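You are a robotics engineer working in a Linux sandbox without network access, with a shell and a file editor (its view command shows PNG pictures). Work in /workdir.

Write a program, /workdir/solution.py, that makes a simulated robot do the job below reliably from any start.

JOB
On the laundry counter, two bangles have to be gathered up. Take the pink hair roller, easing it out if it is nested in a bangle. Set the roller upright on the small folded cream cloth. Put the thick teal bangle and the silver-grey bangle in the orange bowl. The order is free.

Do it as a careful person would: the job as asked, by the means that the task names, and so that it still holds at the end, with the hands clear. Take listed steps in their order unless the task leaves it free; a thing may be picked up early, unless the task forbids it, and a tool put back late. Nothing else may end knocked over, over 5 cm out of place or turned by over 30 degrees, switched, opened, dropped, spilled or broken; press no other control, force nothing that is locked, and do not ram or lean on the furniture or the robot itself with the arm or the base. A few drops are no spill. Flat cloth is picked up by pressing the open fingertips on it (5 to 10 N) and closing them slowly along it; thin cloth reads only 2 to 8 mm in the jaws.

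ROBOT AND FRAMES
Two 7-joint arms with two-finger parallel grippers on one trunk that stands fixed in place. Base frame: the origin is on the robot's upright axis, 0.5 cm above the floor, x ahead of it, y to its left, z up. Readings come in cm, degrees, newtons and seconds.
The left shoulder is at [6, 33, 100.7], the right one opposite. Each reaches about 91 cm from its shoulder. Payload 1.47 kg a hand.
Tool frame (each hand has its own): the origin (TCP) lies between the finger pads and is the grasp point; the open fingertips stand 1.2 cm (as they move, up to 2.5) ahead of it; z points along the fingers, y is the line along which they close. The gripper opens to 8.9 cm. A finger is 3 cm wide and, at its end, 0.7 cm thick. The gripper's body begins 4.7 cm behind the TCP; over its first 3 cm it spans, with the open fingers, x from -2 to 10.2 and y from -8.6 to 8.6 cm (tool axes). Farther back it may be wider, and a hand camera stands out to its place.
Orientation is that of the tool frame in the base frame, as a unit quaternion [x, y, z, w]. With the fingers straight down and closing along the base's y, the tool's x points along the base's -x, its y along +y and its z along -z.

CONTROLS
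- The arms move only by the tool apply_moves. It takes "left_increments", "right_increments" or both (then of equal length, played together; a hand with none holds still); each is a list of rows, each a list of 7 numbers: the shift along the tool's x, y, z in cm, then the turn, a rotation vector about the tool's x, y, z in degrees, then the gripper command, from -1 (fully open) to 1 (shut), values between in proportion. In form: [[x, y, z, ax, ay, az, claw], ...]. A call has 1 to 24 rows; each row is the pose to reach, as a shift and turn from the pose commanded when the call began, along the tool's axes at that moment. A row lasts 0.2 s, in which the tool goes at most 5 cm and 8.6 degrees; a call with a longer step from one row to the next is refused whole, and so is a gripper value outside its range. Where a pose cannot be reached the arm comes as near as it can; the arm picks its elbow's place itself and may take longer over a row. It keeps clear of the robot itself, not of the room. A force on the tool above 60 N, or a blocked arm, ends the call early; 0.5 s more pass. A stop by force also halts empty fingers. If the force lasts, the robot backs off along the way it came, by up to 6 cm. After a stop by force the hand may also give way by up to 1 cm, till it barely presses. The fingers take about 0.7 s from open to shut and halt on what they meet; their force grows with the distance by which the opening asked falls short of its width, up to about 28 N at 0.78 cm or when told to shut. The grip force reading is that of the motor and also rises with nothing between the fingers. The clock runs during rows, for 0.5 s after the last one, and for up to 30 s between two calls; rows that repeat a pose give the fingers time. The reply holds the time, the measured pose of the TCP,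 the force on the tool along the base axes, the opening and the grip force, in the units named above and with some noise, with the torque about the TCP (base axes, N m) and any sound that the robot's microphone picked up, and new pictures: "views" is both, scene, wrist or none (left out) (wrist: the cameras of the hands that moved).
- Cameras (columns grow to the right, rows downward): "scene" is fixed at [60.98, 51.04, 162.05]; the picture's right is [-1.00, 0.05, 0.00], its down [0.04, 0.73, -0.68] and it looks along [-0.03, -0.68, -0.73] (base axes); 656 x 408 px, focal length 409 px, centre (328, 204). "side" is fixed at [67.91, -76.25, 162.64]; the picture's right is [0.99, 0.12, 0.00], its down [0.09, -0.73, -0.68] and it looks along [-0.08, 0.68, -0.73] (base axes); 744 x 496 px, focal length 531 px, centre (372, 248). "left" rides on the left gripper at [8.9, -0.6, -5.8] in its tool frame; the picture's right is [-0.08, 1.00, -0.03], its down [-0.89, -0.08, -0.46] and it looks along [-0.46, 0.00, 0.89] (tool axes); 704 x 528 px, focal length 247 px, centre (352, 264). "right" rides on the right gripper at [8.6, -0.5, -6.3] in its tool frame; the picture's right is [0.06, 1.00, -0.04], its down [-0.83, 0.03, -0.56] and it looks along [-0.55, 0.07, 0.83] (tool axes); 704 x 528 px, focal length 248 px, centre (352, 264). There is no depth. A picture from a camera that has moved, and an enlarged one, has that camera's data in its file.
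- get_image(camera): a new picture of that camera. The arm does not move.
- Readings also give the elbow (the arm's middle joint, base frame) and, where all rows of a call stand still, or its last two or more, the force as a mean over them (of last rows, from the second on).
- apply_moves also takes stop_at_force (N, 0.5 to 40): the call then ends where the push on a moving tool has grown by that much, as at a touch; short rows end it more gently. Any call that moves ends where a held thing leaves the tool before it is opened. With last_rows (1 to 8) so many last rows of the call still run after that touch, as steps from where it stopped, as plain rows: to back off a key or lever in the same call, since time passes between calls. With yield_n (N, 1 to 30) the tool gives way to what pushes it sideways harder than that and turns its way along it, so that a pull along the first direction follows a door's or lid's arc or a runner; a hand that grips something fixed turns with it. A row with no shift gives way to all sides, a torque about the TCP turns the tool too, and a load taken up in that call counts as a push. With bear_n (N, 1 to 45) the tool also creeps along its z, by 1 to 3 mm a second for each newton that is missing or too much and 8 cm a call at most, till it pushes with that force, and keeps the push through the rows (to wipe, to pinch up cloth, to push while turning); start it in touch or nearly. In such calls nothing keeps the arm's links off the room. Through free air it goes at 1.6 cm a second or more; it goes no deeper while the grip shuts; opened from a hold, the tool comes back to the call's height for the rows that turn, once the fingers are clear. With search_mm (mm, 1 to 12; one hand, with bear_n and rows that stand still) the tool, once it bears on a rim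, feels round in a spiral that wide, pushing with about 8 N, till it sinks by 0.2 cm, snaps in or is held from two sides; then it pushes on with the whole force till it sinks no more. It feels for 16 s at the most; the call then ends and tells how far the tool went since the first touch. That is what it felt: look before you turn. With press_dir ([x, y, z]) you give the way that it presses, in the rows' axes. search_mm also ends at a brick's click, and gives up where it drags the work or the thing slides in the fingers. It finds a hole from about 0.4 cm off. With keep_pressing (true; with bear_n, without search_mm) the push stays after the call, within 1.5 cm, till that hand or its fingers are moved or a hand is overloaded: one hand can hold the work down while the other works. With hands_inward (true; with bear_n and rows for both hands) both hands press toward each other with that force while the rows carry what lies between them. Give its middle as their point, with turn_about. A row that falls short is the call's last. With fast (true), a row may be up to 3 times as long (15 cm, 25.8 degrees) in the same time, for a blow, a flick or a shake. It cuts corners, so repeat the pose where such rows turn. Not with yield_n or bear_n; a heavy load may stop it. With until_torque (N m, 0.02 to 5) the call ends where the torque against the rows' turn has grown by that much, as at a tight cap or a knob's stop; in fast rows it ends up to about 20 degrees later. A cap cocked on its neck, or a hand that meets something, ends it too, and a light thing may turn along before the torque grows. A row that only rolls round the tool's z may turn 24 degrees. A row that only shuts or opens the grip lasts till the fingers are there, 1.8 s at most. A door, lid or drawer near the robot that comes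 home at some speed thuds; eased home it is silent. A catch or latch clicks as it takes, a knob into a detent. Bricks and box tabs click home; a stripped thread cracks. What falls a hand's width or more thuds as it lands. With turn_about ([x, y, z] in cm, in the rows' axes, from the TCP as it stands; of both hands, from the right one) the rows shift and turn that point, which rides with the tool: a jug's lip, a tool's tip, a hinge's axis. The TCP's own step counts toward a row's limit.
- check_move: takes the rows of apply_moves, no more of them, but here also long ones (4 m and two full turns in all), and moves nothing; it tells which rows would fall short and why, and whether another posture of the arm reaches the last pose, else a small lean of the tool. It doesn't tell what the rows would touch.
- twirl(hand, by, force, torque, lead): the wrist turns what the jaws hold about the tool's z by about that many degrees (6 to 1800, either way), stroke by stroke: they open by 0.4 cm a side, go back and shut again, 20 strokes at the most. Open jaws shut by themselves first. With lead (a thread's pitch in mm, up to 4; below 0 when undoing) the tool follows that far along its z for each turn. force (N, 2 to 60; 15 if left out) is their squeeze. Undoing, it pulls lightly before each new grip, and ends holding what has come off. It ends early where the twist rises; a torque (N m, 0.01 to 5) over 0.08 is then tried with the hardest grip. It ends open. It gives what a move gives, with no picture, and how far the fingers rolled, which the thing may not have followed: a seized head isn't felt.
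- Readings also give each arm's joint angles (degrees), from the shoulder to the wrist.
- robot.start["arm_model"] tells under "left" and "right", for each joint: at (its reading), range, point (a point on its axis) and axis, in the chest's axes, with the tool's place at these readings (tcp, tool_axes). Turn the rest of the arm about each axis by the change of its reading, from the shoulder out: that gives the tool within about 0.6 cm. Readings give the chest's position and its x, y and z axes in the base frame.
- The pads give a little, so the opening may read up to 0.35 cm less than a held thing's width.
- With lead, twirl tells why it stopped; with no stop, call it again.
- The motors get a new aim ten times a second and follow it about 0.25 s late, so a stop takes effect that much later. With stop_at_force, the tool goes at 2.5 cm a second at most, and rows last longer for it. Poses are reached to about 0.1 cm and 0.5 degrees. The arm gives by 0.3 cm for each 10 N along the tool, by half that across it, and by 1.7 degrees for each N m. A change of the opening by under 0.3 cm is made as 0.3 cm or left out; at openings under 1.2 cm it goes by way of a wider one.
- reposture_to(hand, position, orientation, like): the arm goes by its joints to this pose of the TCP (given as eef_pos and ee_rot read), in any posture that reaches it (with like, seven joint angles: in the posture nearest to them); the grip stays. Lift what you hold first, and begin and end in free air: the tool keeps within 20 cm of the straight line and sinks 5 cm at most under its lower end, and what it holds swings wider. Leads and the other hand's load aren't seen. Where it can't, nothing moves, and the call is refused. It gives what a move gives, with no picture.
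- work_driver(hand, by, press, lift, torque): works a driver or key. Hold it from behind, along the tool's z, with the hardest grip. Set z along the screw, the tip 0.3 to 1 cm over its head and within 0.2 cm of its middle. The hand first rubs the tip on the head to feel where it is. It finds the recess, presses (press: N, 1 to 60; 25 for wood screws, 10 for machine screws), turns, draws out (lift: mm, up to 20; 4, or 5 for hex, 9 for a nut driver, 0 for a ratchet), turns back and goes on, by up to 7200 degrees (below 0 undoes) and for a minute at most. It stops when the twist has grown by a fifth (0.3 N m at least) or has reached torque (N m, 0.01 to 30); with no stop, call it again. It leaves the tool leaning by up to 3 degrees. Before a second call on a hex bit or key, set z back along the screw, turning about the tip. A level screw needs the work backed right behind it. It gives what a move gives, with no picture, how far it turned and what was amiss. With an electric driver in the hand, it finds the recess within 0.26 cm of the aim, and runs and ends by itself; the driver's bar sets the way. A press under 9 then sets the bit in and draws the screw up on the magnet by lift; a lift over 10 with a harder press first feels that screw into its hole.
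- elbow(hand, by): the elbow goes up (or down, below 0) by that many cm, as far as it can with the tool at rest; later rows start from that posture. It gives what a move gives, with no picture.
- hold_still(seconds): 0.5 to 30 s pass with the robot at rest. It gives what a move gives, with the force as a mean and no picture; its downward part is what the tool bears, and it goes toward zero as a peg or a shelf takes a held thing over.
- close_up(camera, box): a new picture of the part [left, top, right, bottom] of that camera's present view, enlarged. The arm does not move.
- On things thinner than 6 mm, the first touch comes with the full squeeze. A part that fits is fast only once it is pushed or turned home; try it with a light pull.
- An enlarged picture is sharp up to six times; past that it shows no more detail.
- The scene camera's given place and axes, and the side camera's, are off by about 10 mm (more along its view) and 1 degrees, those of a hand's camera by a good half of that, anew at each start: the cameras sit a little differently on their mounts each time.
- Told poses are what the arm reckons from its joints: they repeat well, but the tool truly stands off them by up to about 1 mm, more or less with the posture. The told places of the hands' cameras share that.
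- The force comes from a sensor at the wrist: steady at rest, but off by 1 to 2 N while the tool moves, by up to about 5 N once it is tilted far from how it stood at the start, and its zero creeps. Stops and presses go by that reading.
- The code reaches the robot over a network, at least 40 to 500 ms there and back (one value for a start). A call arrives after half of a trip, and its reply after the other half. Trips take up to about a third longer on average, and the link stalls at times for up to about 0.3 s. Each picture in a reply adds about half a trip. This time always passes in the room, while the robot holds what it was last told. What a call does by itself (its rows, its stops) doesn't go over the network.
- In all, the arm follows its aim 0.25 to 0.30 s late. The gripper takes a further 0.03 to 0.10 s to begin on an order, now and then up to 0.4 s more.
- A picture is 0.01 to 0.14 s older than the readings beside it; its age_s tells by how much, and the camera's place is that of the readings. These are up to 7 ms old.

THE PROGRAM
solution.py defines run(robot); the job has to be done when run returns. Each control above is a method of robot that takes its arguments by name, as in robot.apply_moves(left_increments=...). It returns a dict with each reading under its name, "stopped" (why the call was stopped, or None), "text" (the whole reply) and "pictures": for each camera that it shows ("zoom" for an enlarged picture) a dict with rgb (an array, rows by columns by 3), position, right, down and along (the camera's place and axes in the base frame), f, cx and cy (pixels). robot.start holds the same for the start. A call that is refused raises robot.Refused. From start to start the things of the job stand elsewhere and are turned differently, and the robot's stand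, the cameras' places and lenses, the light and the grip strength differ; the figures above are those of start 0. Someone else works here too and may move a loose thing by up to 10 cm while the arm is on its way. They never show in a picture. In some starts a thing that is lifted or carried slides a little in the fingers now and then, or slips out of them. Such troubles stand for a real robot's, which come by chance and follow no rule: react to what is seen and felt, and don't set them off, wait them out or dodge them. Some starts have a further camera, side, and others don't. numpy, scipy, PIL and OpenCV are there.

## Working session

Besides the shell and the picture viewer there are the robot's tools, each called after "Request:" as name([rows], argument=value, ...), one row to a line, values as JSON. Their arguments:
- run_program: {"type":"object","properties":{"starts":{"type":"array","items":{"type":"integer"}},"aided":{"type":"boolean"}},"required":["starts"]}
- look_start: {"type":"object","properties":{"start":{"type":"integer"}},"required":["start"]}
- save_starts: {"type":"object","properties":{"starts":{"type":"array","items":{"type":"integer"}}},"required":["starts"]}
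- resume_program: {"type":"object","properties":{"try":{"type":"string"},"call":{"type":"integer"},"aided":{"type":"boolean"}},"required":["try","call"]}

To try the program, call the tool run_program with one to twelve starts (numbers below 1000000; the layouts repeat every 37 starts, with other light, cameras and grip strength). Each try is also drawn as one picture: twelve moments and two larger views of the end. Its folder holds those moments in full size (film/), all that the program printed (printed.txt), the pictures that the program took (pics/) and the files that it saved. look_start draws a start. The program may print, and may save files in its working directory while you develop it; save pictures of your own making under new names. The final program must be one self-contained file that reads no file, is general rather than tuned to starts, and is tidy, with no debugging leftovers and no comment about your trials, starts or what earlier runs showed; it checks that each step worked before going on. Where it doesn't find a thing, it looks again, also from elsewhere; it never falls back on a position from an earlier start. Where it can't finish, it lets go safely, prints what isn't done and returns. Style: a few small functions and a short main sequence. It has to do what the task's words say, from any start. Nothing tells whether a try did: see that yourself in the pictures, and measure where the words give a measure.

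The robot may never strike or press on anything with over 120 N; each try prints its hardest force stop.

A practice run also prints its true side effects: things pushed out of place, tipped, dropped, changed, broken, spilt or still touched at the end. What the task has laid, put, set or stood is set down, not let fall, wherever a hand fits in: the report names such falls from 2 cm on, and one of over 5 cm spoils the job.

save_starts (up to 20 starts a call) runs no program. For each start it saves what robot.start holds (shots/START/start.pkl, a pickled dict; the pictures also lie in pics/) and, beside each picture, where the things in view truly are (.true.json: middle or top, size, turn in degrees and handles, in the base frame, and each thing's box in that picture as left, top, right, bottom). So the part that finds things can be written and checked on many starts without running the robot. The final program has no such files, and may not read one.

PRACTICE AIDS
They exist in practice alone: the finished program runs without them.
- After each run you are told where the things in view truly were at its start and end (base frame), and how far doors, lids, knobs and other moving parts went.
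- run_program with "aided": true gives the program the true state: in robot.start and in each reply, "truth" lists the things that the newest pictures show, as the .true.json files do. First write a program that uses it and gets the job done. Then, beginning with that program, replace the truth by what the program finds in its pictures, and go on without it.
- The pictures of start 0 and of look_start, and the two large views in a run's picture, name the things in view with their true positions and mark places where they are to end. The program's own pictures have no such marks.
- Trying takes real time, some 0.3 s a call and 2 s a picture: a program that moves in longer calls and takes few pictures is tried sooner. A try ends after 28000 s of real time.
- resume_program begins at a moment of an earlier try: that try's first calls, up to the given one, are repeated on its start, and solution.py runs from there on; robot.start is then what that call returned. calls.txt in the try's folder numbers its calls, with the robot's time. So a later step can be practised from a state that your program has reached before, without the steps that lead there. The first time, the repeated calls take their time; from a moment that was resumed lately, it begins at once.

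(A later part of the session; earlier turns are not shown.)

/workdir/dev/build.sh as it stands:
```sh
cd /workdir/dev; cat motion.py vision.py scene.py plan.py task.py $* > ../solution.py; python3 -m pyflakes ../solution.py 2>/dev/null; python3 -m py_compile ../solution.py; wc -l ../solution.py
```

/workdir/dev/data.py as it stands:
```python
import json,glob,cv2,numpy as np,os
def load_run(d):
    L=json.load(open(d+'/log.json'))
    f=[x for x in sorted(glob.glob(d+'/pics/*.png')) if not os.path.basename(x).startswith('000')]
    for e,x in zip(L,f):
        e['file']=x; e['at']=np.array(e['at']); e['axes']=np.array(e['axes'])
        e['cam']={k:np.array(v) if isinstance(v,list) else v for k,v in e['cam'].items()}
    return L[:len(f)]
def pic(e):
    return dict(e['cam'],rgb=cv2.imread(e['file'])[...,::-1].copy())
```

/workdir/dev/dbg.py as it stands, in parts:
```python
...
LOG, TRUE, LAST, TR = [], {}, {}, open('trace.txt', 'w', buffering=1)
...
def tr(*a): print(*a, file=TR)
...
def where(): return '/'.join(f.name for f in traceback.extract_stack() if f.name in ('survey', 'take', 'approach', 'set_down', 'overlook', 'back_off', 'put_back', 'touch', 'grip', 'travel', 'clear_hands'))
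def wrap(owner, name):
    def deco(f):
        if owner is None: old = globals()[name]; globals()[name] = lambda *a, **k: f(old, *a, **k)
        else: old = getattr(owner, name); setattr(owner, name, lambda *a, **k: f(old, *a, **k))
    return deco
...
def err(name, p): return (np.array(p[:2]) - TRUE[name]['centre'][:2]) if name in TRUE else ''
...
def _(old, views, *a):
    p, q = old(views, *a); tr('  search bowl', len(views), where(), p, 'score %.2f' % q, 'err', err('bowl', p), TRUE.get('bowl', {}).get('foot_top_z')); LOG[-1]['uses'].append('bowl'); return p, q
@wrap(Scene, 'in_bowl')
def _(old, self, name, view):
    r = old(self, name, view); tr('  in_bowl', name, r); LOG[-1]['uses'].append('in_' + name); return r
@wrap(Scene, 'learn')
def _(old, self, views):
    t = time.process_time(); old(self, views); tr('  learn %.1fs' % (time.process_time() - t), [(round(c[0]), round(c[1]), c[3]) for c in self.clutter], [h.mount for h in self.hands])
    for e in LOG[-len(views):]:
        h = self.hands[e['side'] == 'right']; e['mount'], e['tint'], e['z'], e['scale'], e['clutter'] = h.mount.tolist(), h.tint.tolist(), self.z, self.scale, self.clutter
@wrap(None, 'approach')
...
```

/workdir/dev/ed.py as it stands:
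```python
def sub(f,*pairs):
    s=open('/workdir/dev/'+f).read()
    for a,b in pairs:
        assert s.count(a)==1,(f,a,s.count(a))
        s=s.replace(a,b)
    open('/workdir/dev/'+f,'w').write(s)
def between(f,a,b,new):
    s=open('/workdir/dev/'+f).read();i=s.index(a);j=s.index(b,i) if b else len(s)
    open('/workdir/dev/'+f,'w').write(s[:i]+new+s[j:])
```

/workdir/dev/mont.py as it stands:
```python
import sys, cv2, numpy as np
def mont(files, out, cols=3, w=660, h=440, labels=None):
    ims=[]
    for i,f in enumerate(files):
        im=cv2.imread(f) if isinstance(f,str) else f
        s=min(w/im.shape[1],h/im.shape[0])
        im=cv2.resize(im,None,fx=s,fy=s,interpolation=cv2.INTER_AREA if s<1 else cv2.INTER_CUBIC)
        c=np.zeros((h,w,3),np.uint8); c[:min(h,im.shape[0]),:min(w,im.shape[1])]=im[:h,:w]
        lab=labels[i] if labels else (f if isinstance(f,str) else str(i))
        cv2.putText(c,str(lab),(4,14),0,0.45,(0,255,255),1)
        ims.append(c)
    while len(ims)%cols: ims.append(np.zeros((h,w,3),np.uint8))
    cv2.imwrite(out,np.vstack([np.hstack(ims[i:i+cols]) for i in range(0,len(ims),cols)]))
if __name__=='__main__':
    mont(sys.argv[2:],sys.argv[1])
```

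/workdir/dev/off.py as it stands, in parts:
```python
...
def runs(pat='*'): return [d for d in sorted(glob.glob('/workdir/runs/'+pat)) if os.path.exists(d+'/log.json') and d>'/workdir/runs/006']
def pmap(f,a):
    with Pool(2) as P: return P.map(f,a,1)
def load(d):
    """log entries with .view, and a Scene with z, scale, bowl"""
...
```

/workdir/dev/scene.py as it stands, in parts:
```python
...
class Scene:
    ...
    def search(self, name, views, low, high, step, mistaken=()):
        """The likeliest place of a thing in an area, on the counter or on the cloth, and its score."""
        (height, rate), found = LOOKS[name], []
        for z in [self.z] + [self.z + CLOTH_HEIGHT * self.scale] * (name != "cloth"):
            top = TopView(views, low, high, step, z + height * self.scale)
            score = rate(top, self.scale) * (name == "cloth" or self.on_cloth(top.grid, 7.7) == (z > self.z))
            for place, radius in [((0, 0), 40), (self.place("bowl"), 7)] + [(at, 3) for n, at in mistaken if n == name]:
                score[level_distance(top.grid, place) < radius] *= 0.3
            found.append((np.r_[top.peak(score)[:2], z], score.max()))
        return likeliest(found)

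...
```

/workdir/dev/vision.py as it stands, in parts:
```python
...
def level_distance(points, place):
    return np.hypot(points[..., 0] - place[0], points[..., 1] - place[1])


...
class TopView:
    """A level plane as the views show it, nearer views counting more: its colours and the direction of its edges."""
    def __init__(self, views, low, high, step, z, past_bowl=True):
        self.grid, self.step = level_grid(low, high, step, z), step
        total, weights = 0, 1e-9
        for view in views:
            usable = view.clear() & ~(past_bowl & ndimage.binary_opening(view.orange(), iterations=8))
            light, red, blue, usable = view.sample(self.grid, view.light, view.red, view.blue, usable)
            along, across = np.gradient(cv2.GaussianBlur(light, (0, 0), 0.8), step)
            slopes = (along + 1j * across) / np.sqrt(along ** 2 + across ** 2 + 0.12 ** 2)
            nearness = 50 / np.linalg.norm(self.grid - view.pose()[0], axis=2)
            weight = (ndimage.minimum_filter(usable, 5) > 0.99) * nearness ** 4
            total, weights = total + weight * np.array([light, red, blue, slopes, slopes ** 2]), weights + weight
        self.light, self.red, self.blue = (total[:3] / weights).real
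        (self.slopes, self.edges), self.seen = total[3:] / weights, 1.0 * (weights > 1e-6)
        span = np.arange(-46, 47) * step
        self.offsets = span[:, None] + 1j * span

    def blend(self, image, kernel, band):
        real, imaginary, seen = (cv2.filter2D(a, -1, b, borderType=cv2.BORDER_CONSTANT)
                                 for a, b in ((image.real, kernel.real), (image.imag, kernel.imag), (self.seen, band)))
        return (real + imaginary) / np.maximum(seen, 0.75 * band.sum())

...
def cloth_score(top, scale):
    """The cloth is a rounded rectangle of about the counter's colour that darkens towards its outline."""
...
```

Request:
run_program(starts=[2000,2001,2009,2010,2011,2012,2013,2014,2015,2016,2017,2018], aided=true)

```text
start 2000: the program ran to its end; ended at 219 s after 87 calls; force stops 0; side effects: none; picture: runs/010_start2000/film.png
truly, at the start (base frame, cm): hair roller middle [58.5, -26.7, 97.1], turned -18.0 degrees; polishing cloth middle [83.6, 10.1, 94.6], turned 70.0 degrees; bangle middle [58.4, -27.3, 94.7], turned -15.0 degrees; drip bowl middle [77.2, -27.7, 98.8], turned -104.0 degrees; bangle middle [60.5, -39.0, 94.5], turned -78.0 degrees; tumble dryer program dial middle [54.9, -2.0, 82.9], turned to -0.0 degrees (shut 0.0, open 315.0)
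truly, at the end (base frame, cm): hair roller middle [83.2, 10.2, 98.4], turned 15.0 degrees; polishing cloth middle [83.6, 10.1, 94.6], turned 70.0 degrees; bangle middle [77.3, -26.3, 95.1], turned -3.0 degrees; drip bowl middle [77.2, -27.7, 98.8], turned -104.0 degrees; bangle middle [78.7, -25.9, 96.4], turned -51.0 degrees; stain brush middle [55.9, -57.2, 95.8], turned -53.0 degrees
truly, parts that move: tumble dryer program dial turns from 0 (shut) to 315 (open) degrees: -0 at the start, -0 to -0 on the way, -0 at the end; tumble dryer water tank slides from 0 (shut) to 213 (open) mm: 0 at the start, 0 to 0 on the way, 0 at the end; hand steamer steam switch slides from 0 (shut) to 15 (open) mm: 0 at the start, 0 to 0 on the way, 0 at the end; tumble dryer start button slides from 0 (shut) to 2 (open) mm: -0 at the start, -0 to -0 on the way, -0 at the end; tumble dryer power button slides from 0 (shut) to 2 (open) mm: -0 at the start, -0 to -0 on the way, -0 at the end
The hair roller is in its place.
The teal bangle is in its place.
The silver bangle is in its place.

start 2001: the program ran to its end; ended at 212 s after 82 calls; force stops 0; side effects: none; picture: runs/010_start2001/film.png
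truly, at the start (base frame, cm): hair roller middle [41.1, 44.2, 97.0], turned -101.0 degrees; polishing cloth middle [18.9, 63.6, 94.4], turned -78.0 degrees; bangle middle [41.3, 44.1, 94.5], turned -110.0 degrees; drip bowl middle [55.8, 59.8, 98.6], turned 40.0 degrees; bangle middle [68.1, 26.7, 94.3], turned -14.0 degrees
truly, at the end (base frame, cm): hair roller middle [18.9, 63.4, 98.2], turned -50.0 degrees; polishing cloth middle [18.9, 63.6, 94.4], turned -78.0 degrees; bangle middle [55.1, 60.9, 94.9], turned -114.0 degrees; drip bowl middle [55.8, 59.8, 98.6], turned 40.0 degrees; bangle middle [57.4, 58.9, 95.8], turned 1.0 degrees; tumble dryer water tank middle [23.9, 64.4, 81.9], slid to 0.0 (shut 0.0, open 21.3); flannel middle [6.9, 93.6, 94.1], its own corners [[5.5, 113.9, 94.1], [-12.8, 93.1, 94.1], [7.9, 74.3, 94.1], [26.3, 95.1, 94.1]], 100% lying open
truly, parts that move: tumble dryer water tank slides from 0 (shut) to 213 (open) mm: 0 at the start, 0 to 0 on the way, 0 at the end; tumble dryer program dial turns from 0 (shut) to 315 (open) degrees: -0 at the start, -0 to -0 on the way, -0 at the end; hand steamer steam switch slides from 0 (shut) to 15 (open) mm: 0 at the start, 0 to 0 on the way, 0 at the end; tumble dryer power button slides from 0 (shut) to 2 (open) mm: -0 at the start, -0 to -0 on the way, -0 at the end; tumble dryer start button slides from 0 (shut) to 2 (open) mm: -0 at the start, -0 to -0 on the way, -0 at the end; washing machine soap drawer slides from 0 (shut) to 213 (open) mm: 0 at the start, 0 to 0 on the way, 0 at the end; stain spray trigger turns from 0 (shut) to 20 (open) degrees: -0 at the start, -0 to -0 on the way, -0 at the end; washing machine program dial turns from 0 (shut) to 315 (open) degrees: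 -0 at the start, -0 to -0 on the way, -0 at the end
The hair roller is in its place.
The teal bangle is in its place.
The silver bangle is in its place.

start 2009: the program ran to its end; ended at 220 s after 87 calls; force stops 0; side effects: none; picture: runs/010_start2009/film.png
truly, at the start (base frame, cm): hair roller middle [68.1, 11.5, 94.0], turned 84.0 degrees; polishing cloth middle [55.7, 28.2, 91.5], turned 109.0 degrees; bangle middle [68.0, 11.2, 91.6], turned 93.0 degrees; drip bowl middle [78.4, -12.9, 95.6], turned 168.0 degrees; bangle middle [59.8, -26.1, 91.4], turned 151.0 degrees
truly, at the end (base frame, cm): hair roller middle [55.4, 28.0, 95.2], turned 95.0 degrees; polishing cloth middle [55.7, 28.2, 91.5], turned 109.0 degrees; bangle middle [77.9, -12.0, 92.0], turned 67.0 degrees; drip bowl middle [78.5, -12.9, 95.6], turned 168.0 degrees; bangle middle [80.4, -11.1, 92.9], turned 158.0 degrees
truly, parts that move: tumble dryer water tank slides from 0 (shut) to 206 (open) mm: 0 at the start, 0 to 0 on the way, 0 at the end; tumble dryer program dial turns from 0 (shut) to 315 (open) degrees: -0 at the start, -0 to -0 on the way, -0 at the end; hand steamer steam switch slides from 0 (shut) to 14 (open) mm: 0 at the start, 0 to 0 on the way, 0 at the end
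The hair roller is in its place.
The teal bangle is in its place.
The silver bangle is in its place.

start 2010: the program ran to its end; ended at 234 s after 87 calls; force stops 0; side effects: none; picture: runs/010_start2010/film.png
truly, at the start (base frame, cm): hair roller middle [64.8, 1.1, 85.1], turned -23.0 degrees; polishing cloth middle [83.9, 10.9, 82.8], turned -80.0 degrees; bangle middle [64.8, 1.1, 82.9], turned -23.0 degrees; drip bowl middle [86.0, -8.3, 86.6], turned 69.0 degrees; bangle middle [62.1, -22.7, 82.8], turned -75.0 degrees
truly, at the end (base frame, cm): hair roller middle [83.8, 10.9, 86.2], turned -11.0 degrees; polishing cloth middle [83.9, 10.9, 82.8], turned -80.0 degrees; bangle middle [86.2, -9.0, 83.3], turned -36.0 degrees; drip bowl middle [86.0, -8.3, 86.6], turned 69.0 degrees; bangle middle [86.1, -9.1, 84.5], turned -58.0 degrees
truly, parts that move: hand steamer steam switch slides from 0 (shut) to 13 (open) mm: 0 at the start, 0 to 0 on the way, 0 at the end; stain spray trigger turns from 0 (shut) to 20 (open) degrees: -0 at the start, -0 to -0 on the way, -0 at the end
The hair roller is in its place.
The teal bangle is in its place.
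The silver bangle is in its place.

start 2011: the program ran to its end; ended at 217 s after 84 calls; force stops 0; side effects: none; picture: runs/010_start2011/film.png
truly, at the start (base frame, cm): hair roller middle [68.9, -14.8, 87.3], turned -168.0 degrees; polishing cloth middle [76.3, 14.1, 85.0], turned -146.0 degrees; bangle middle [68.9, -14.8, 85.1], turned -168.0 degrees; drip bowl middle [84.9, -8.3, 88.8], turned -6.0 degrees; bangle middle [62.5, -34.5, 84.9], turned 101.0 degrees
truly, at the end (base frame, cm): hair roller middle [75.9, 13.9, 88.5], turned -146.0 degrees; polishing cloth middle [76.3, 14.1, 85.0], turned -146.0 degrees; bangle middle [85.0, -8.0, 85.5], turned -162.0 degrees; drip bowl middle [84.9, -8.3, 88.8], turned -6.0 degrees; bangle middle [83.1, -9.8, 86.3], turned 140.0 degrees
truly, parts that move: stain spray trigger turns from 0 (shut) to 20 (open) degrees: -0 at the start, -0 to -0 on the way, -0 at the end
The hair roller is in its place.
The teal bangle is in its place.
The silver bangle is in its place.

start 2012: the program ran to its end; ended at 210 s after 83 calls; force stops 0; side effects: none; picture: runs/010_start2012/film.png
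truly, at the start (base frame, cm): hair roller middle [53.9, -2.8, 95.5], turned -40.0 degrees; polishing cloth middle [75.3, 11.8, 93.0], turned -25.0 degrees; bangle middle [53.7, -2.3, 93.1], turned -53.0 degrees; drip bowl middle [57.0, -20.8, 97.2], turned 174.0 degrees; bangle middle [50.6, -39.1, 92.9], turned 11.0 degrees
truly, at the end (base frame, cm): hair roller middle [75.1, 11.8, 96.8], turned -24.0 degrees; polishing cloth middle [75.3, 11.8, 93.0], turned -25.0 degrees; bangle middle [56.7, -22.1, 93.6], turned -94.0 degrees; drip bowl middle [57.0, -20.8, 97.2], turned 174.0 degrees; bangle middle [58.5, -22.7, 94.7], turned 24.0 degrees; stain brush middle [50.4, -63.4, 94.2], turned -138.0 degrees
truly, parts that move: tumble dryer water tank slides from 0 (shut) to 210 (open) mm: 0 at the start, 0 to 0 on the way, 0 at the end; hand steamer steam switch slides from 0 (shut) to 15 (open) mm: 0 at the start, 0 to 0 on the way, 0 at the end; laundry chest duster drawer slides from 0 (shut) to 414 (open) mm: 69.7 at the start, 69.7 to 69.7 on the way, 69.7 at the end
The hair roller is in its place.
The teal bangle is in its place.
The silver bangle is in its place.

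start 2013: the program ran to its end; ended at 232 s after 86 calls; force stops 0; side effects: none; picture: runs/010_start2013/film.png
truly, at the start (base frame, cm): hair roller middle [72.7, -29.0, 85.1], turned -84.0 degrees; polishing cloth middle [62.1, 20.0, 82.8], turned 85.0 degrees; bangle middle [72.7, -29.0, 82.9], turned -84.0 degrees; drip bowl middle [82.5, -11.8, 86.5], turned 136.0 degrees; bangle middle [59.6, -17.2, 82.7], turned 169.0 degrees
truly, at the end (base frame, cm): hair roller middle [61.9, 19.7, 86.2], turned -44.0 degrees; polishing cloth middle [62.0, 19.9, 82.8], turned 85.0 degrees; bangle middle [82.8, -10.3, 83.3], turned -77.0 degrees; drip bowl middle [82.5, -11.8, 86.5], turned 136.0 degrees; bangle middle [82.1, -10.3, 84.4], turned -173.0 degrees
truly, parts that move: hand steamer steam switch slides from 0 (shut) to 13 (open) mm: 0 at the start, 0 to 0 on the way, 0 at the end; stain spray trigger turns from 0 (shut) to 20 (open) degrees: -0 at the start, -0 to -0 on the way, -0 at the end; tumble dryer program dial turns from 0 (shut) to 315 (open) degrees: -0 at the start, -0 to -0 on the way, -0 at the end; tumble dryer water tank slides from 0 (shut) to 186 (open) mm: 0 at the start, 0 to 0 on the way, 0 at the end; laundry chest duster drawer slides from 0 (shut) to 366 (open) mm: 0 at the start, 0 to 0 on the way, 0 at the end
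The hair roller is in its place.
The teal bangle is in its place.
The silver bangle is in its place.

start 2014: the program ran to its end; ended at 261 s after 113 calls; force stops 0; side effects: none; picture: runs/010_start2014/film.png
truly, at the start (base frame, cm): hair roller middle [89.1, 15.1, 83.5], turned -151.0 degrees; polishing cloth middle [75.3, 26.1, 81.3], turned 96.0 degrees; bangle middle [89.1, 15.1, 81.4], turned -151.0 degrees; drip bowl middle [82.4, 5.0, 84.9], turned 107.0 degrees; bangle middle [71.4, -21.2, 81.2], turned 171.0 degrees
truly, at the end (base frame, cm): hair roller middle [75.0, 26.0, 84.6], turned -150.0 degrees; polishing cloth middle [75.3, 26.1, 81.3], turned 96.0 degrees; bangle middle [75.7, 10.6, 81.8], turned -161.0 degrees; drip bowl middle [76.5, 11.3, 84.9], turned 106.0 degrees; bangle middle [76.2, 9.6, 82.8], turned 174.0 degrees
truly, parts that move: hand steamer steam switch slides from 0 (shut) to 13 (open) mm: 0 at the start, 0 to 0 on the way, 0 at the end; tumble dryer water tank slides from 0 (shut) to 185 (open) mm: 0 at the start, 0 to 0 on the way, 0 at the end; tumble dryer program dial turns from 0 (shut) to 315 (open) degrees: -0 at the start, -0 to -0 on the way, -0 at the end; laundry chest duster drawer slides from 0 (shut) to 365 (open) mm: 64.6 at the start, 64.6 to 64.6 on the way, 64.6 at the end; stain spray trigger turns from 0 (shut) to 20 (open) degrees: -0 at the start, -0 to -0 on the way, -0 at the end
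Trouble: the left hand was stopped: stopped in row 4 (left hand): the force on the tool changed by as much as was asked; the commanded pose now lies on the row's line, as far along as the tool got
Trouble: the left hand was stopped: stopped in row 6 (left hand): the force on the tool changed by as much as was asked; the commanded pose now lies on the row's line, as far along as the tool got
Trouble: the left hand was stopped: stopped in row 6 (left hand): the force on the tool changed by as much as was asked; the commanded pose now lies on the row's line, as far along as the tool got
The hair roller is in its place.
The teal bangle is in its place.
The silver bangle is in its place.

start 2015: the program ran to its end; ended at 226 s after 86 calls; force stops 0; side effects: none; picture: runs/010_start2015/film.png
truly, at the start (base frame, cm): hair roller middle [63.9, 1.9, 96.7], turned -34.0 degrees; polishing cloth middle [87.7, 16.3, 94.2], turned -95.0 degrees; bangle middle [63.6, 2.1, 94.3], turned -42.0 degrees; drip bowl middle [83.1, -21.3, 98.4], turned -114.0 degrees; bangle middle [57.4, -11.5, 94.1], turned 24.0 degrees; tumble dryer program dial middle [53.4, 11.8, 82.5], turned to -0.0 degrees (shut 0.0, open 315.0)
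truly, at the end (base frame, cm): hair roller middle [87.3, 16.1, 98.0], turned -20.0 degrees; polishing cloth middle [87.7, 16.3, 94.2], turned -95.0 degrees; bangle middle [84.7, -20.6, 94.7], turned -30.0 degrees; drip bowl middle [83.2, -21.1, 98.4], turned -114.0 degrees; bangle middle [83.1, -22.8, 95.6], turned -29.0 degrees
truly, parts that move: tumble dryer program dial turns from 0 (shut) to 315 (open) degrees: -0 at the start, -0 to -0 on the way, -0 at the end; tumble dryer water tank slides from 0 (shut) to 213 (open) mm: 0 at the start, 0 to 0 on the way, 0 at the end; tumble dryer power button slides from 0 (shut) to 2 (open) mm: -0 at the start, -0 to -0 on the way, -0 at the end; hand steamer steam switch slides from 0 (shut) to 15 (open) mm: 0 at the start, 0 to 0 on the way, 0 at the end; stain spray trigger turns from 0 (shut) to 20 (open) degrees: -0 at the start, -0 to -0 on the way, -0 at the end
The hair roller is in its place.
The teal bangle is in its place.
The silver bangle is in its place.

start 2016: the program ran to its end; ended at 248 s after 85 calls; force stops 0; side effects: none; picture: runs/010_start2016/film.png
truly, at the start (base frame, cm): hair roller middle [61.3, 70.2, 88.6], turned 39.0 degrees; polishing cloth middle [33.5, 55.2, 86.3], turned -86.0 degrees; bangle middle [61.3, 70.2, 86.4], turned 39.0 degrees; drip bowl middle [73.1, 47.2, 90.1], turned 148.0 degrees; bangle middle [59.4, 14.3, 86.2], turned -160.0 degrees; stain brush middle [73.2, 12.7, 87.4], turned -12.0 degrees; tumble dryer start button middle [52.9, 20.2, 74.2], slid to -0.0 (shut 0.0, open 0.2)
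truly, at the end (base frame, cm): hair roller middle [33.4, 55.2, 89.8], turned 14.0 degrees; polishing cloth middle [33.5, 55.2, 86.3], turned -86.0 degrees; bangle middle [72.6, 48.0, 86.8], turned 29.0 degrees; drip bowl middle [73.1, 47.3, 90.1], turned 148.0 degrees; bangle middle [73.0, 49.2, 87.9], turned -131.0 degrees; flannel middle [17.2, 84.7, 86.0], its own corners [[18.2, 103.0, 86.0], [-0.5, 86.3, 86.0], [16.1, 67.2, 86.0], [34.8, 83.9, 86.0]], 100% lying open
truly, parts that move: tumble dryer start button slides from 0 (shut) to 2 (open) mm: -0 at the start, -0 to -0 on the way, -0 at the end; hand steamer steam switch slides from 0 (shut) to 13 (open) mm: 0 at the start, 0 to 0 on the way, 0 at the end; tumble dryer water tank slides from 0 (shut) to 193 (open) mm: 0 at the start, 0 to 0 on the way, 0 at the end; tumble dryer program dial turns from 0 (shut) to 315 (open) degrees: -0 at the start, -0 to -0 on the way, -0 at the end; stain spray trigger turns from 0 (shut) to 20 (open) degrees: -0 at the start, -0 to -0 on the way, -0 at the end
The hair roller is in its place.
The teal bangle is in its place.
The silver bangle is in its place.

start 2017: the program ran to its end; ended at 208 s after 84 calls; force stops 0; side effects: none; picture: runs/010_start2017/film.png
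truly, at the start (base frame, cm): hair roller middle [53.1, -22.9, 94.3], turned -159.0 degrees; polishing cloth middle [85.9, -0.6, 91.8], turned 96.0 degrees; bangle middle [52.6, -22.7, 91.9], turned -173.0 degrees; drip bowl middle [82.4, -26.7, 95.9], turned -48.0 degrees; bangle middle [57.0, -34.4, 91.7], turned -78.0 degrees; tumble dryer program dial middle [56.3, -1.8, 80.4], turned to -0.0 degrees (shut 0.0, open 315.0)
truly, at the end (base frame, cm): hair roller middle [85.6, -0.6, 95.6], turned -149.0 degrees; polishing cloth middle [85.9, -0.6, 91.8], turned 96.0 degrees; bangle middle [84.0, -25.7, 92.3], turned -148.0 degrees; drip bowl middle [82.4, -26.7, 95.9], turned -48.0 degrees; bangle middle [82.7, -28.5, 93.1], turned -87.0 degrees
truly, parts that move: tumble dryer program dial turns from 0 (shut) to 315 (open) degrees: -0 at the start, -0 to -0 on the way, -0 at the end
The hair roller is in its place.
The teal bangle is in its place.
The silver bangle is in its place.

start 2018: the program ran to its end; ended at 211 s after 84 calls; force stops 0; side effects: none; picture: runs/010_start2018/film.png
truly, at the start (base frame, cm): hair roller middle [54.3, 25.0, 95.8], turned -16.0 degrees; polishing cloth middle [84.8, 27.7, 93.3], turned -89.0 degrees; bangle middle [54.6, 25.2, 93.4], turned -4.0 degrees; drip bowl middle [79.7, -12.2, 97.4], turned 127.0 degrees; bangle middle [54.3, 9.3, 93.2], turned 80.0 degrees; tumble dryer program dial middle [53.1, 5.3, 81.8], turned to -0.0 degrees (shut 0.0, open 315.0); tumble dryer power button middle [55.3, -10.9, 80.1], slid to -0.0 (shut 0.0, open 0.2)
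truly, at the end (base frame, cm): hair roller middle [84.6, 27.5, 97.1], turned -13.0 degrees; polishing cloth middle [84.8, 27.7, 93.3], turned -89.0 degrees; bangle middle [81.4, -10.6, 93.8], turned -27.0 degrees; drip bowl middle [79.7, -12.2, 97.4], turned 127.0 degrees; bangle middle [80.4, -9.7, 95.1], turned 51.0 degrees
truly, parts that move: tumble dryer program dial turns from 0 (shut) to 315 (open) degrees: -0 at the start, -0 to -0 on the way, -0 at the end; tumble dryer power button slides from 0 (shut) to 2 (open) mm: -0 at the start, -0 to -0 on the way, -0 at the end; tumble dryer water tank slides from 0 (shut) to 211 (open) mm: 0 at the start, 0 to 0 on the way, 0 at the end
The hair roller is in its place.
The teal bangle is in its place.
The silver bangle is in its place.
```

```bash
cd /workdir/dev; python3 sum.py 010* | cut -c1-330; grep -n -E "moved|TROUBLE|plan|search (bowl|teal|silver)|stopped" ../runs/010_start2014/trace.txt | cut -c1-170
```

```text
2000 L2 219s F3 S71 b0 r64 c47 | l0.5/40 l0.1/40 r1.1/40 r1.1/23 r0.9/40 r0.9/29 | err b -13.59,6.42 q0.06; err b 6.97,-0.03 q0.00; err b -0.03,6.97 q0.00; err b -7.03,-0.03 q0.00; err b -0.03,-7.03 q0.00; err b -6.98,0.07 q0.00; err b -7.,0.09 q0.00; err b -7.,0.09 q0.00; err b -6.99,0.08 q0.00
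2001 L3 211s F3 C56 S73 b0 r70 c53 | l0.1/30 l-0.0/30 l1.2/40 l1.1/23 l0.9/40 l0.9/29 | err b -16.73,-1.69 q0.23; mv roller 0.4 t1; err b 7.11,0.11 q0.00; err b 0.11,7.11 q0.00; err b -6.89,0.11 q0.00; err b 0.11,-6.89 q0.00; err b 0.01,7.01 q0.00; err b -6.99,0.01 q0.00
2009 L11 220s F3 S73 b0 r60 c47 s71 | l0.1/30 l0.0/30 r1.2/40 r1.2/23 r1.0/40 r1.0/26 | err b 7.,0.03 q0.00; err b -0.,7.03 q0.00; err b -7.,0.03 q0.00; err b -0.,-6.97 q0.00; err b 5.68,15.68 q0.26; err b -6.89,0.04 q0.00; err b -6.89,-0.05 q0.00
2010 L12 234s F2 S63 b18 r74 c45 | l0.2/30 l0.1/30 r1.6/40 r2.0/35 r1.6/40 r2.1/35 | err b -8.69,13.28 q0.18; err b 10.74,11.24 q0.27
2011 L13 217s F3 S67 b0 r64 c57 | l0.1/30 l0.0/30 r1.4/40 r1.4/32 r1.4/40 r1.4/32 | err b 0.03,-7.13 q0.00; err b 0.11,6.96 q0.00; err b -14.78,-18.51 q0.25; mv silver 1.9 t6
2012 L14 210s F4 b0 c54 | l0.1/30 l-0.0/30 r1.1/40 r1.1/23 r0.9/40 r0.9/26 | err b 7.16,-0.08 q0.00; err b 0.16,6.92 q0.00; err b -6.84,-0.08 q0.00; err b 0.16,-7.08 q0.00; err b 7.54,14.92 q0.53; err b -6.99,-0.11 q0.00; err b -7.01,-0.02 q0.00; err b -6.98,0.1 q0.00; err b -7.01,-0.03 q0.00
2013 L15 232s F3 S59 b0 c47 | r0.1/30 r-0.0/30 r1.0/40 r1.0/26 r0.9/40 r0.9/26 | err b 7.01,0.05 q0.00; err b 0.01,7.05 q0.00; err b -6.99,0.05 q0.00; err b 0.01,-6.95 q0.00
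2014 L16 261s F3 C74 T62 S60 b0 r73 c46 | l1.2/50 l3.2/35 l3.2/35 l3.2/35 l-0.0/35 l4.3/55 l1.5/29 l1.0/40 l0.8/26 | mv bowl 8.5 t0; TROUBLE the left hand was stopped: stopped in row 4 (left hand): the force on the tool changed by as much as w; err b -0.01,-6.92 q0.00; TROUBLE the left hand was stopped: stopped in row 6 (left ha
2015 L17 225s F3 C71 R74 b0 r73 c32 | l0.7/40 l0.2/40 r1.2/40 r1.2/32 r0.8/40 r0.8/29 | err b 7.12,0.03 q0.00; err b 0.12,7.03 q0.00; err b -6.88,0.03 q0.00; err b 0.12,-6.97 q0.00; err c 1.2,0.95 q0.32; mv roller 0.4 t1; err b -6.96,-0.04 q0.00; err b -7.,-0.03 q0.00; mv silver 0.7 t30; mv silver 1.9 t21
2016 L18 248s F3 C74 b0 c51 | l0.2/25 l0.1/25 l1.0/40 l1.0/23 l0.9/40 l0.9/26 | err b 7.07,0.07 q0.00; err b 0.07,7.07 q0.00; err b -6.93,0.07 q0.00; err b 0.07,-6.93 q0.00; err b 3.54,15.47 q0.27; err b 6.95,-0. q0.00; err b -0.05,7. q0.00; err b -7.05,-0. q0.00; err b -0.05,-7. q0.00
2017 L19 208s F5 C70 b0 c34 | r0.9/45 r0.3/45 r1.2/40 r1.2/32 r0.9/40 r0.9/26 | err b 7.23,-0.05 q0.00; err b 0.23,6.95 q0.00; err b -6.77,-0.05 q0.00; err b 0.23,-7.05 q0.00; err c 18.04,6.17 q0.34; err b 7.23,-0.05 q0.00; err b -6.87,-0.05 q0.00; err b -6.91,-0.02 q0.00; err b -6.79,-0.05 q0.00; err b -6.91,-0.01 q0.00
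2018 L20 211s F3 C73 S68 b0 r74 c59 | l0.3/30 l0.2/30 r1.2/40 r1.2/32 r0.9/40 r0.9/26 | err b 7.15,-0.09 q0.00; err b 0.15,6.91 q0.00; err b -6.85,-0.09 q0.00; err b 0.15,-7.09 q0.00; mv roller 0.4 t0; err b 7.15,-0.09 q0.00; err b 0.15,6.91 q0.00; err b -6.85,-0.09 q0.00; err b 0.15,-7.09 q0.00; err c 1.11,1.05 q0.59; err b 7.1
18:  search bowl 12 survey [82.56  5.11 80.53  0.93] score 0.95 err [0.16 0.11] [80.7, 89.1]
21:  search teal 12 survey [89.35 15.25 80.53] score 0.62 err [0.25 0.15]
22:  search silver 12 survey [ 71.42 -21.23  80.53] score 0.60 err [ 0.02 -0.03]
27:  search bowl 1 take/approach [82.5   5.06 80.53  0.93] score 1.00 err [0.1  0.06] [80.7, 89.1]
28:  search bowl 1 take/approach [82.5   5.06 80.53  0.93] score 1.00 err [0.1  0.06] [80.7, 89.1]
29:  search bowl 1 take/approach [82.5   5.06 80.53  0.93] score 1.00 err [0.1  0.06] [80.7, 89.1]
30:  search bowl 1 take/approach [82.5   5.06 80.53  0.93] score 1.00 err [0.1  0.06] [80.7, 89.1]
31:  search bowl 1 take/approach [82.5   5.06 80.53  0.93] score 1.00 err [0.1  0.06] [80.7, 89.1]
33:  plan roller left cost 1.2 tilt 50 turn -35 roll 0 [88.86 15.65 85.59]
36:      moved bowl [82.4  5.  84.9] -> [76.7 11.3 84.9] tilt 0 in tool [-5.  11.8 14.3] -> [-5.9 11.9 -1.5]
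38:    l t 84.5 take [88.88 15.68 87.9 ] w 4.76 F [-0.3, 0.0, 0.0] q [  1  70  15  41  34  37 -68] stopped in row 4 (left hand): the force on the tool changed by as much 
39:  TROUBLE the left hand was stopped: stopped in row 4 (left hand): the force on the tool changed by as much as was asked; the commanded pose now lies on the row's line
43:  search bowl 1 take/approach [76.69 11.38 80.53  0.93] score 0.99 err [-0.01  0.08] [80.7, 89.1]
44:  search bowl 1 take/approach [76.69 11.38 80.53  0.93] score 0.99 err [-0.01  0.08] [80.7, 89.1]
45:  search bowl 1 take/approach [76.69 11.38 80.53  0.93] score 0.99 err [-0.01  0.08] [80.7, 89.1]
46:  search bowl 1 take/approach [76.69 11.38 80.53  0.93] score 0.99 err [-0.01  0.08] [80.7, 89.1]
47:  search bowl 1 take/approach [76.69 11.38 80.53  0.93] score 0.99 err [-0.01  0.08] [80.7, 89.1]
50:  search bowl 1 take/approach [76.61 11.47 80.53  0.93] score 0.81 err [-0.09  0.17] [80.7, 89.1]
51:  search bowl 1 take/approach [76.61 11.47 80.53  0.93] score 0.81 err [-0.09  0.17] [80.7, 89.1]
52:  search bowl 1 take/approach [76.61 11.47 80.53  0.93] score 0.81 err [-0.09  0.17] [80.7, 89.1]
53:  search bowl 1 take/approach [76.61 11.47 80.53  0.93] score 0.81 err [-0.09  0.17] [80.7, 89.1]
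54:  search bowl 1 take/approach [76.69  4.38 80.53  0.93] score 0.00 err [-0.01 -6.92] [80.7, 89.1]
56:  plan roller left cost 3.2 tilt 35 turn 5 roll -0 [88.82 15.39 85.59]
60:    l t 102.9 take [88.81 15.42 86.23] w 4.76 F [-0.4, -0.1, 0.1] q [ 19  71 -18  38  16  37   2] stopped in row 6 (left hand): the force on the tool changed by as muc
61:  TROUBLE the left hand was stopped: stopped in row 6 (left hand): the force on the tool changed by as much as was asked; the commanded pose now lies on the row's line
64:  search bowl 1 take/approach [76.59 11.47 80.53  0.93] score 0.81 err [-0.11  0.17] [80.7, 89.1]
65:  search bowl 1 take/approach [76.59 11.47 80.53  0.93] score 0.81 err [-0.11  0.17] [80.7, 89.1]
66:  search bowl 1 take/approach [76.59 11.47 80.53  0.93] score 0.81 err [-0.11  0.17] [80.7, 89.1]
67:  search bowl 1 take/approach [76.59 11.47 80.53  0.93] score 0.81 err [-0.11  0.17] [80.7, 89.1]
68:  search bowl 1 take/approach [76.61  4.47 80.53  0.93] score 0.00 err [-0.09 -6.83] [80.7, 89.1]
70:  plan roller left cost 3.2 tilt 35 turn 5 roll -0 [88.82 15.37 85.59]
74:    l t 117.3 take [88.8  15.33 86.06] w 4.76 F [-0.3, 0.4, 0.1] q [ 18  72 -16  37  15  37   3] stopped in row 6 (left hand): the force on the tool changed by as much
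75:  TROUBLE the left hand was stopped: stopped in row 6 (left hand): the force on the tool changed by as much as was asked; the commanded pose now lies on the row's line
78:  search bowl 1 take/approach [76.43 11.55 80.53  0.93] score 0.81 err [-0.17  0.15] [80.7, 89.1]
79:  search bowl 1 take/approach [76.43 11.55 80.53  0.93] score 0.81 err [-0.17  0.15] [80.7, 89.1]
80:  search bowl 1 take/approach [76.43 11.55 80.53  0.93] score 0.81 err [-0.17  0.15] [80.7, 89.1]
81:  search bowl 1 take/approach [76.43 11.55 80.53  0.93] score 0.81 err [-0.17  0.15] [80.7, 89.1]
82:  search bowl 1 take/approach [76.59  4.47 80.53  0.93] score 0.00 err [-0.01 -6.93] [80.7, 89.1]
84:  plan roller left cost 3.2 tilt 35 turn 5 roll -0 [88.83 15.36 85.59]
94:  search bowl 1 approach [76.61 11.31 80.53  0.93] score 0.98 err [ 0.11 -0.09] [80.7, 89.1]
95:  search bowl 1 approach [76.61 11.31 80.53  0.93] score 0.98 err [ 0.11 -0.09] [80.7, 89.1]
96:  search bowl 1 approach [76.61 11.31 80.53  0.93] score 0.98 err [ 0.11 -0.09] [80.7, 89.1]
97:  search bowl 1 approach [76.61 11.31 80.53  0.93] score 0.98 err [ 0.11 -0.09] [80.7, 89.1]
98:  search bowl 1 approach [76.61 11.31 80.53  0.93] score 0.98 err [ 0.11 -0.09] [80.7, 89.1]
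103:  plan cloth left cost -0.0 tilt 35 turn -0 roll -0 [74.74 26.17 86.7 ]
105:    l t 156.1 set_down/touch [74.78 26.19 87.02] w 2.92 F [-0.3, -0.1, 0.4] q [ 22  33 -16 104  32  10 -24] stopped in row 20 (left hand): the force on the tool chang
113:  search bowl 1 take/approach [76.48 11.29 80.53  0.93] score 0.96 err [-0.02 -0.11] [80.7, 89.1]
114:  search bowl 1 take/approach [76.48 11.29 80.53  0.93] score 0.96 err [-0.02 -0.11] [80.7, 89.1]
115:  search bowl 1 take/approach [76.48 11.29 80.53  0.93] score 0.96 err [-0.02 -0.11] [80.7, 89.1]
116:  search bowl 1 take/approach [76.48 11.29 80.53  0.93] score 0.96 err [-0.02 -0.11] [80.7, 89.1]
117:  search bowl 1 take/approach [76.48 11.29 80.53  0.93] score 0.96 err [-0.02 -0.11] [80.7, 89.1]
118:  search teal 1 take/approach [89.17 15.2  80.53] score 0.92 err [0.07 0.1 ]
119:  plan teal left cost 4.3 tilt 55 turn -32 roll -0 [90.32 17.78 83.2 ]
122:  search teal 1 take [89.21 15.18 80.53] score 0.81 err [0.11 0.08]
123:    l t 180.9 take/touch [90.35 17.75 83.48] w 3.31 F [-0.5, -0.3, 0.4] q [  3  74   9  40  52  30 -78] stopped in row 19 (left hand): the force on the tool changed b
129:  search bowl 1 approach [76.64 11.46 80.53  0.93] score 1.00 err [0.14 0.16] [80.7, 89.1]
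130:  search bowl 1 approach [76.64 11.46 80.53  0.93] score 1.00 err [0.14 0.16] [80.7, 89.1]
131:  search bowl 1 approach [76.64 11.46 80.53  0.93] score 1.00 err [0.14 0.16] [80.7, 89.1]
132:  search bowl 1 approach [76.64 11.46 80.53  0.93] score 1.00 err [0.14 0.16] [80.7, 89.1]
133:  search bowl 1 approach [76.64 11.46 80.53  0.93] score 1.00 err [0.14 0.16] [80.7, 89.1]
134:  search bowl 1 approach [76.64 11.46 80.53  0.93] score 1.00 err [0.14 0.16] [80.7, 89.1]
135:  search bowl 1 approach [76.64 11.46 80.53  0.93] score 1.00 err [0.14 0.16] [80.7, 89.1]
136:  search bowl 1 approach [76.64 11.46 80.53  0.93] score 1.00 err [0.14 0.16] [80.7, 89.1]
137:  search bowl 1 approach [76.64 11.46 80.53  0.93] score 1.00 err [0.14 0.16] [80.7, 89.1]
138:  search bowl 1 approach [76.64 11.46 80.53  0.93] score 1.00 err [0.14 0.16] [80.7, 89.1]
139:  plan bowl left cost 1.5 tilt 29 turn -21 roll 15 [77.77 11.63 85.17]
141:    l t 203.2 set_down/touch [77.73 11.68 85.45] w 1.33 F [0.0, -0.1, -0.6] q [ 20  46  -7  79  30  31 -58] stopped in row 22 (left hand): the force on the tool chang
143:      moved teal [75.8 10.2 83. ] -> [75.8 10.6 81.8] tilt 0 in tool [-1.1  2.7  1.8] -> [-2.   2.6  2.8]
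148:  search bowl 1 take/approach [76.64 11.46 80.53  0.93] score 0.00 err [0.14 0.16] [80.7, 89.1]
149:  search bowl 1 take/approach [83.64 11.46 80.53  0.93] score 0.00 err [7.14 0.16] [80.7, 89.1]
150:  search bowl 1 take/approach [76.64 18.46 80.53  0.93] score 0.00 err [0.14 7.16] [80.7, 89.1]
151:  search bowl 1 take/approach [69.64 11.46 80.53  0.93] score 0.00 err [-6.86  0.16] [80.7, 89.1]
152:  search bowl 1 take/approach [76.64  4.46 80.53  0.93] score 0.00 err [ 0.14 -6.84] [80.7, 89.1]
153:  search silver 1 take/approach [ 71.57 -21.21  80.53] score 0.93 err [ 0.17 -0.01]
154:  plan silver left cost 1.0 tilt 40 turn 4 roll -0 [ 72.62 -18.75  83.42]
157:  search silver 1 take [ 71.63 -21.27  80.53] score 0.91 err [ 0.23 -0.07]
158:    l t 228.5 take/touch [ 72.61 -18.74  83.69] w 2.96 F [-0.6, -0.3, 0.3] q [ 47  68 -16  52  20  22  -4] stopped in row 19 (left hand): the force on the tool change
163:  search bowl 1 approach [76.61 11.44 80.53  0.93] score 1.00 err [0.11 0.14] [80.7, 89.1]
164:  search bowl 1 approach [76.61 11.44 80.53  0.93] score 1.00 err [0.11 0.14] [80.7, 89.1]
165:  search bowl 1 approach [76.61 11.44 80.53  0.93] score 1.00 err [0.11 0.14] [80.7, 89.1]
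166:  search bowl 1 approach [76.61 11.44 80.53  0.93] score 1.00 err [0.11 0.14] [80.7, 89.1]
167:  search bowl 1 approach [76.61 11.44 80.53  0.93] score 1.00 err [0.11 0.14] [80.7, 89.1]
168:  search bowl 1 approach [76.61 11.44 80.53  0.93] score 1.00 err [0.11 0.14] [80.7, 89.1]
169:  search bowl 1 approach [76.61 11.44 80.53  0.93] score 1.00 err [0.11 0.14] [80.7, 89.1]
170:  search bowl 1 approach [76.61 11.44 80.53  0.93] score 1.00 err [0.11 0.14] [80.7, 89.1]
171:  search bowl 1 approach [76.61 11.44 80.53  0.93] score 1.00 err [0.11 0.14] [80.7, 89.1]
172:  search bowl 1 approach [76.61 11.44 80.53  0.93] score 1.00 err [0.11 0.14] [80.7, 89.1]
173:  plan bowl left cost 0.8 tilt 26 turn -0 roll 15 [77.72 11.62 84.77]
175:    l t 249.4 set_down/touch [77.49 11.71 85.66] w 0.92 F [-0.5, -0.3, -0.4] q [ 28  46 -16  80  20  30 -27] stopped in row 18 (left hand): the force on the tool chan
177:      moved silver [76.1  9.7 83.1] -> [76.2  9.6 82.8] tilt 5 in tool [-1.1  2.7  2. ] -> [-1.1  2.8  2.3]
```

```bash
cd /workdir/dev; python3 - <<'E'
from ed import *
sub('dbg.py',("""    p, q = old(views, *a); tr('  search bowl', len(views), where(), p, 'score %.2f' % q, 'err', err('bowl', p), TRUE.get('bowl', {}).get('foot_top_z')); LOG[-1]['uses'].append('bowl'); return p, q
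""","""    p, q = old(views, *a)
    if len(views) > 1: tr('  search bowl', len(views), where(), p, 'score %.2f' % q, 'err', err('bowl', p), TRUE.get('bowl', {}).get('foot_top_z'))
    return p, q
@wrap(Scene, 'spot')
def _(old, self, name, view):
    r = old(self, name, view)
    if name == 'bowl' and r: tr('  search bowl 1', where(), self.places[name], 'score 1', 'err', err('bowl', self.places[name])); LOG[-1]['uses'].append('bowl')
    return r
"""))
from data import *
from mont import mont
F=[];N=[]
for d in sorted(glob.glob('/workdir/runs/010*')):
    e=[e for e in load_run(d) if e['tag']=='approach' and 'cloth' in e['uses']][0];F.append(e['file']);N.append(d[-4:])
mont(F,'m1.jpg',4,440,330,N)
E
grep -h -m1 "search cloth 1 " ../runs/010*/trace.txt | cut -c40-
```

```text
93.83] score 0.47 err [ 0.06 -0.08]
93.65] score 0.53 err [-0.01 -0.06]
90.85] score 0.47 err [ 0.06 -0.1 ]
82.19] score 0.45 err [ 0.02 -0.02]
84.25] score 0.58 err [ 0.04 -0.15]
92.21] score 0.54 err [ 0.06 -0.  ]
82.12] score 0.47 err [-0.11  0.14]
80.53] score 0.46 err [ 1.04 -0.57]
93.55] score 0.32 err [1.2  0.95]
85.51] score 0.51 err [ 0.2  -0.01]
7  91.09] score 0.34 err [18.04  6.17]
92.56] score 0.59 err [1.11 1.05]
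```

View /workdir/dev/m1.jpg

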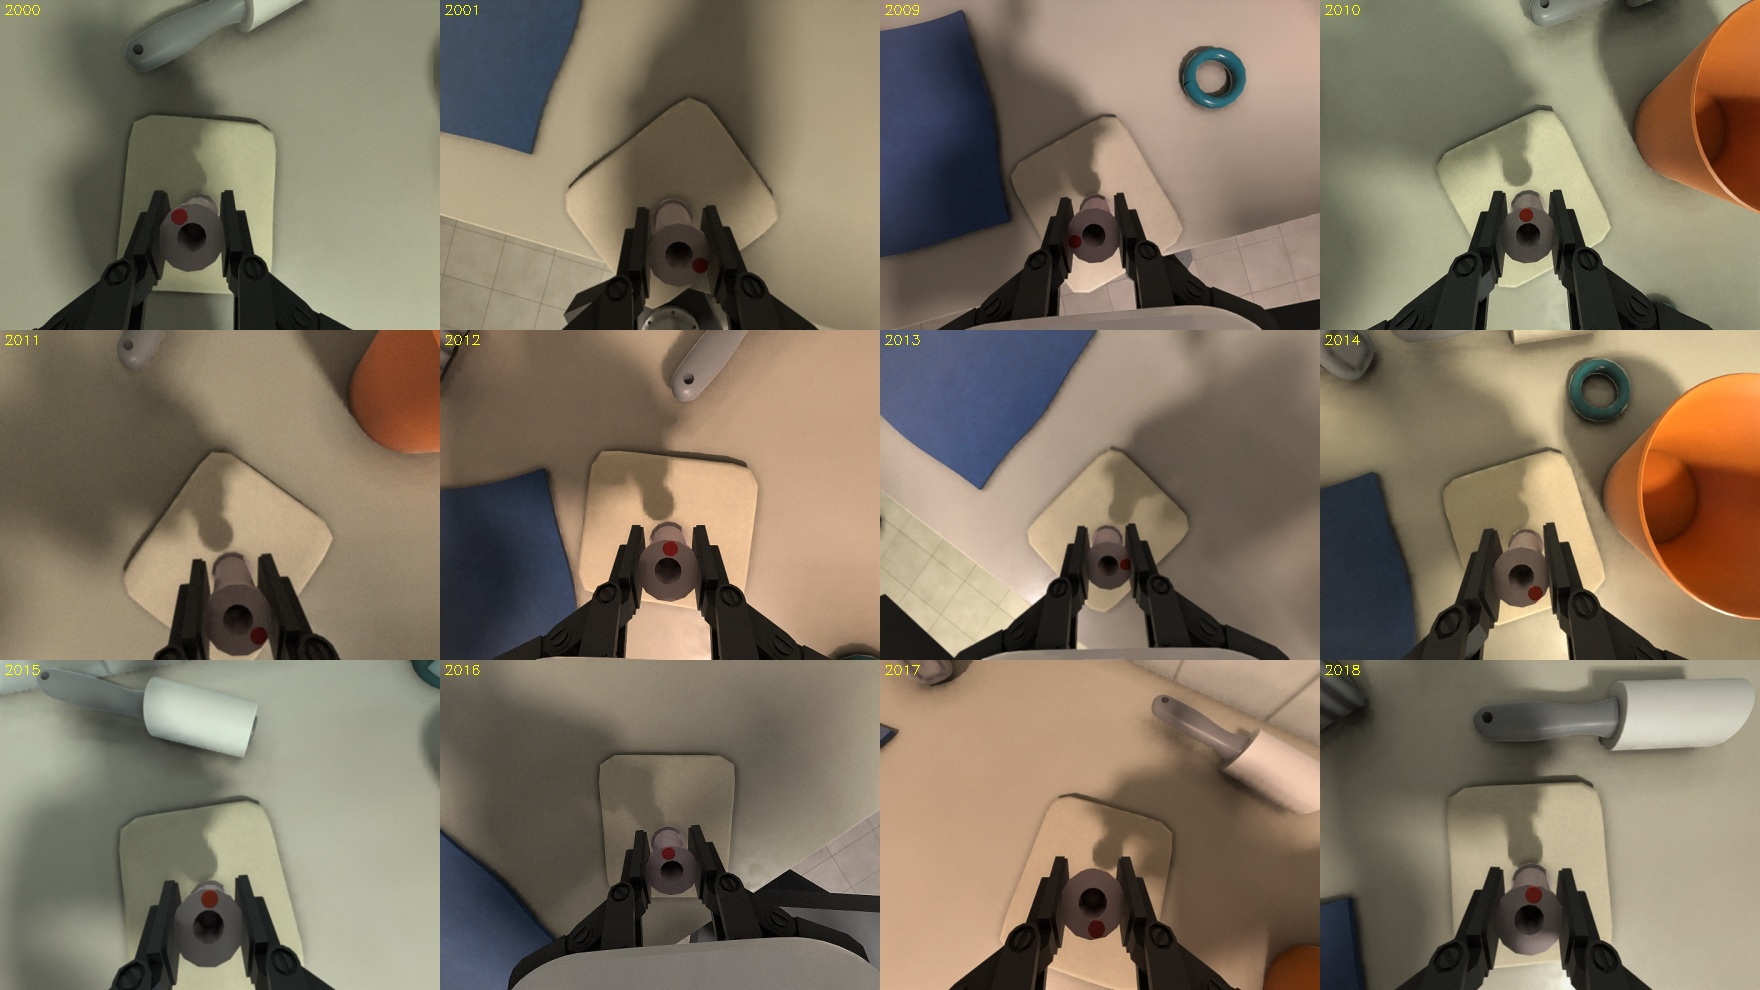

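```bash
cd /workdir/dev; python3 - <<'E'
from ed import *
sub('vision.py',
("        span = np.arange(-46","        self.needed = 0.75  # the share of a pattern that has to be in view for a full score\n        span = np.arange(-46"),
("0.75 * band.sum()","self.needed * band.sum()"))
sub('scene.py',
("""            score = rate(top, self.scale) * (name""","""            if name in self.places:
                top.needed = np.where(level_distance(top.grid, self.places[name]) < 1.6, 0.4, top.needed)
            score = rate(top, self.scale) * (name"""))
E
cat > t.py <<'E'
from off import *
def job(d):
    L,view,S=load(d);e=[e for e in L if e['tag']=='approach' and 'cloth' in e['uses']][0];v=view(e)
    c=np.array(e['truth']['cloth']['centre']);S.places['cloth']=c;p,q=S.search('cloth',[v],c-24,c+24,.25)
    top=TopView([v],c-24,c+24,.25,S.z+.9*S.scale);top.needed=.4;sc=cloth_score(top,S.scale);D=level_distance(top.grid,c)
    return [*(p-c)[:2],q,sc[(D>2.5)&(D<11)].max()]
print(np.array(pmap(job,runs('010*'))).T)
E
python3 t.py
```

```text
[[-0.11 -0.   -0.   -0.01 -0.03 -0.   -0.22 -0.04  0.11  0.02  0.06  0.12]
 [-0.   -0.01 -0.   -0.   -0.1  -0.   -0.    0.14 -0.   -0.   -0.   -0.  ]
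 [ 0.81  0.63  0.75  0.76  0.76  0.77  0.75  0.71  0.69  0.76  0.53  0.75]
 [ 0.34  0.3   0.49  0.54  0.4   0.47  0.36  0.43  0.32  0.31  0.23  0.46]]
```

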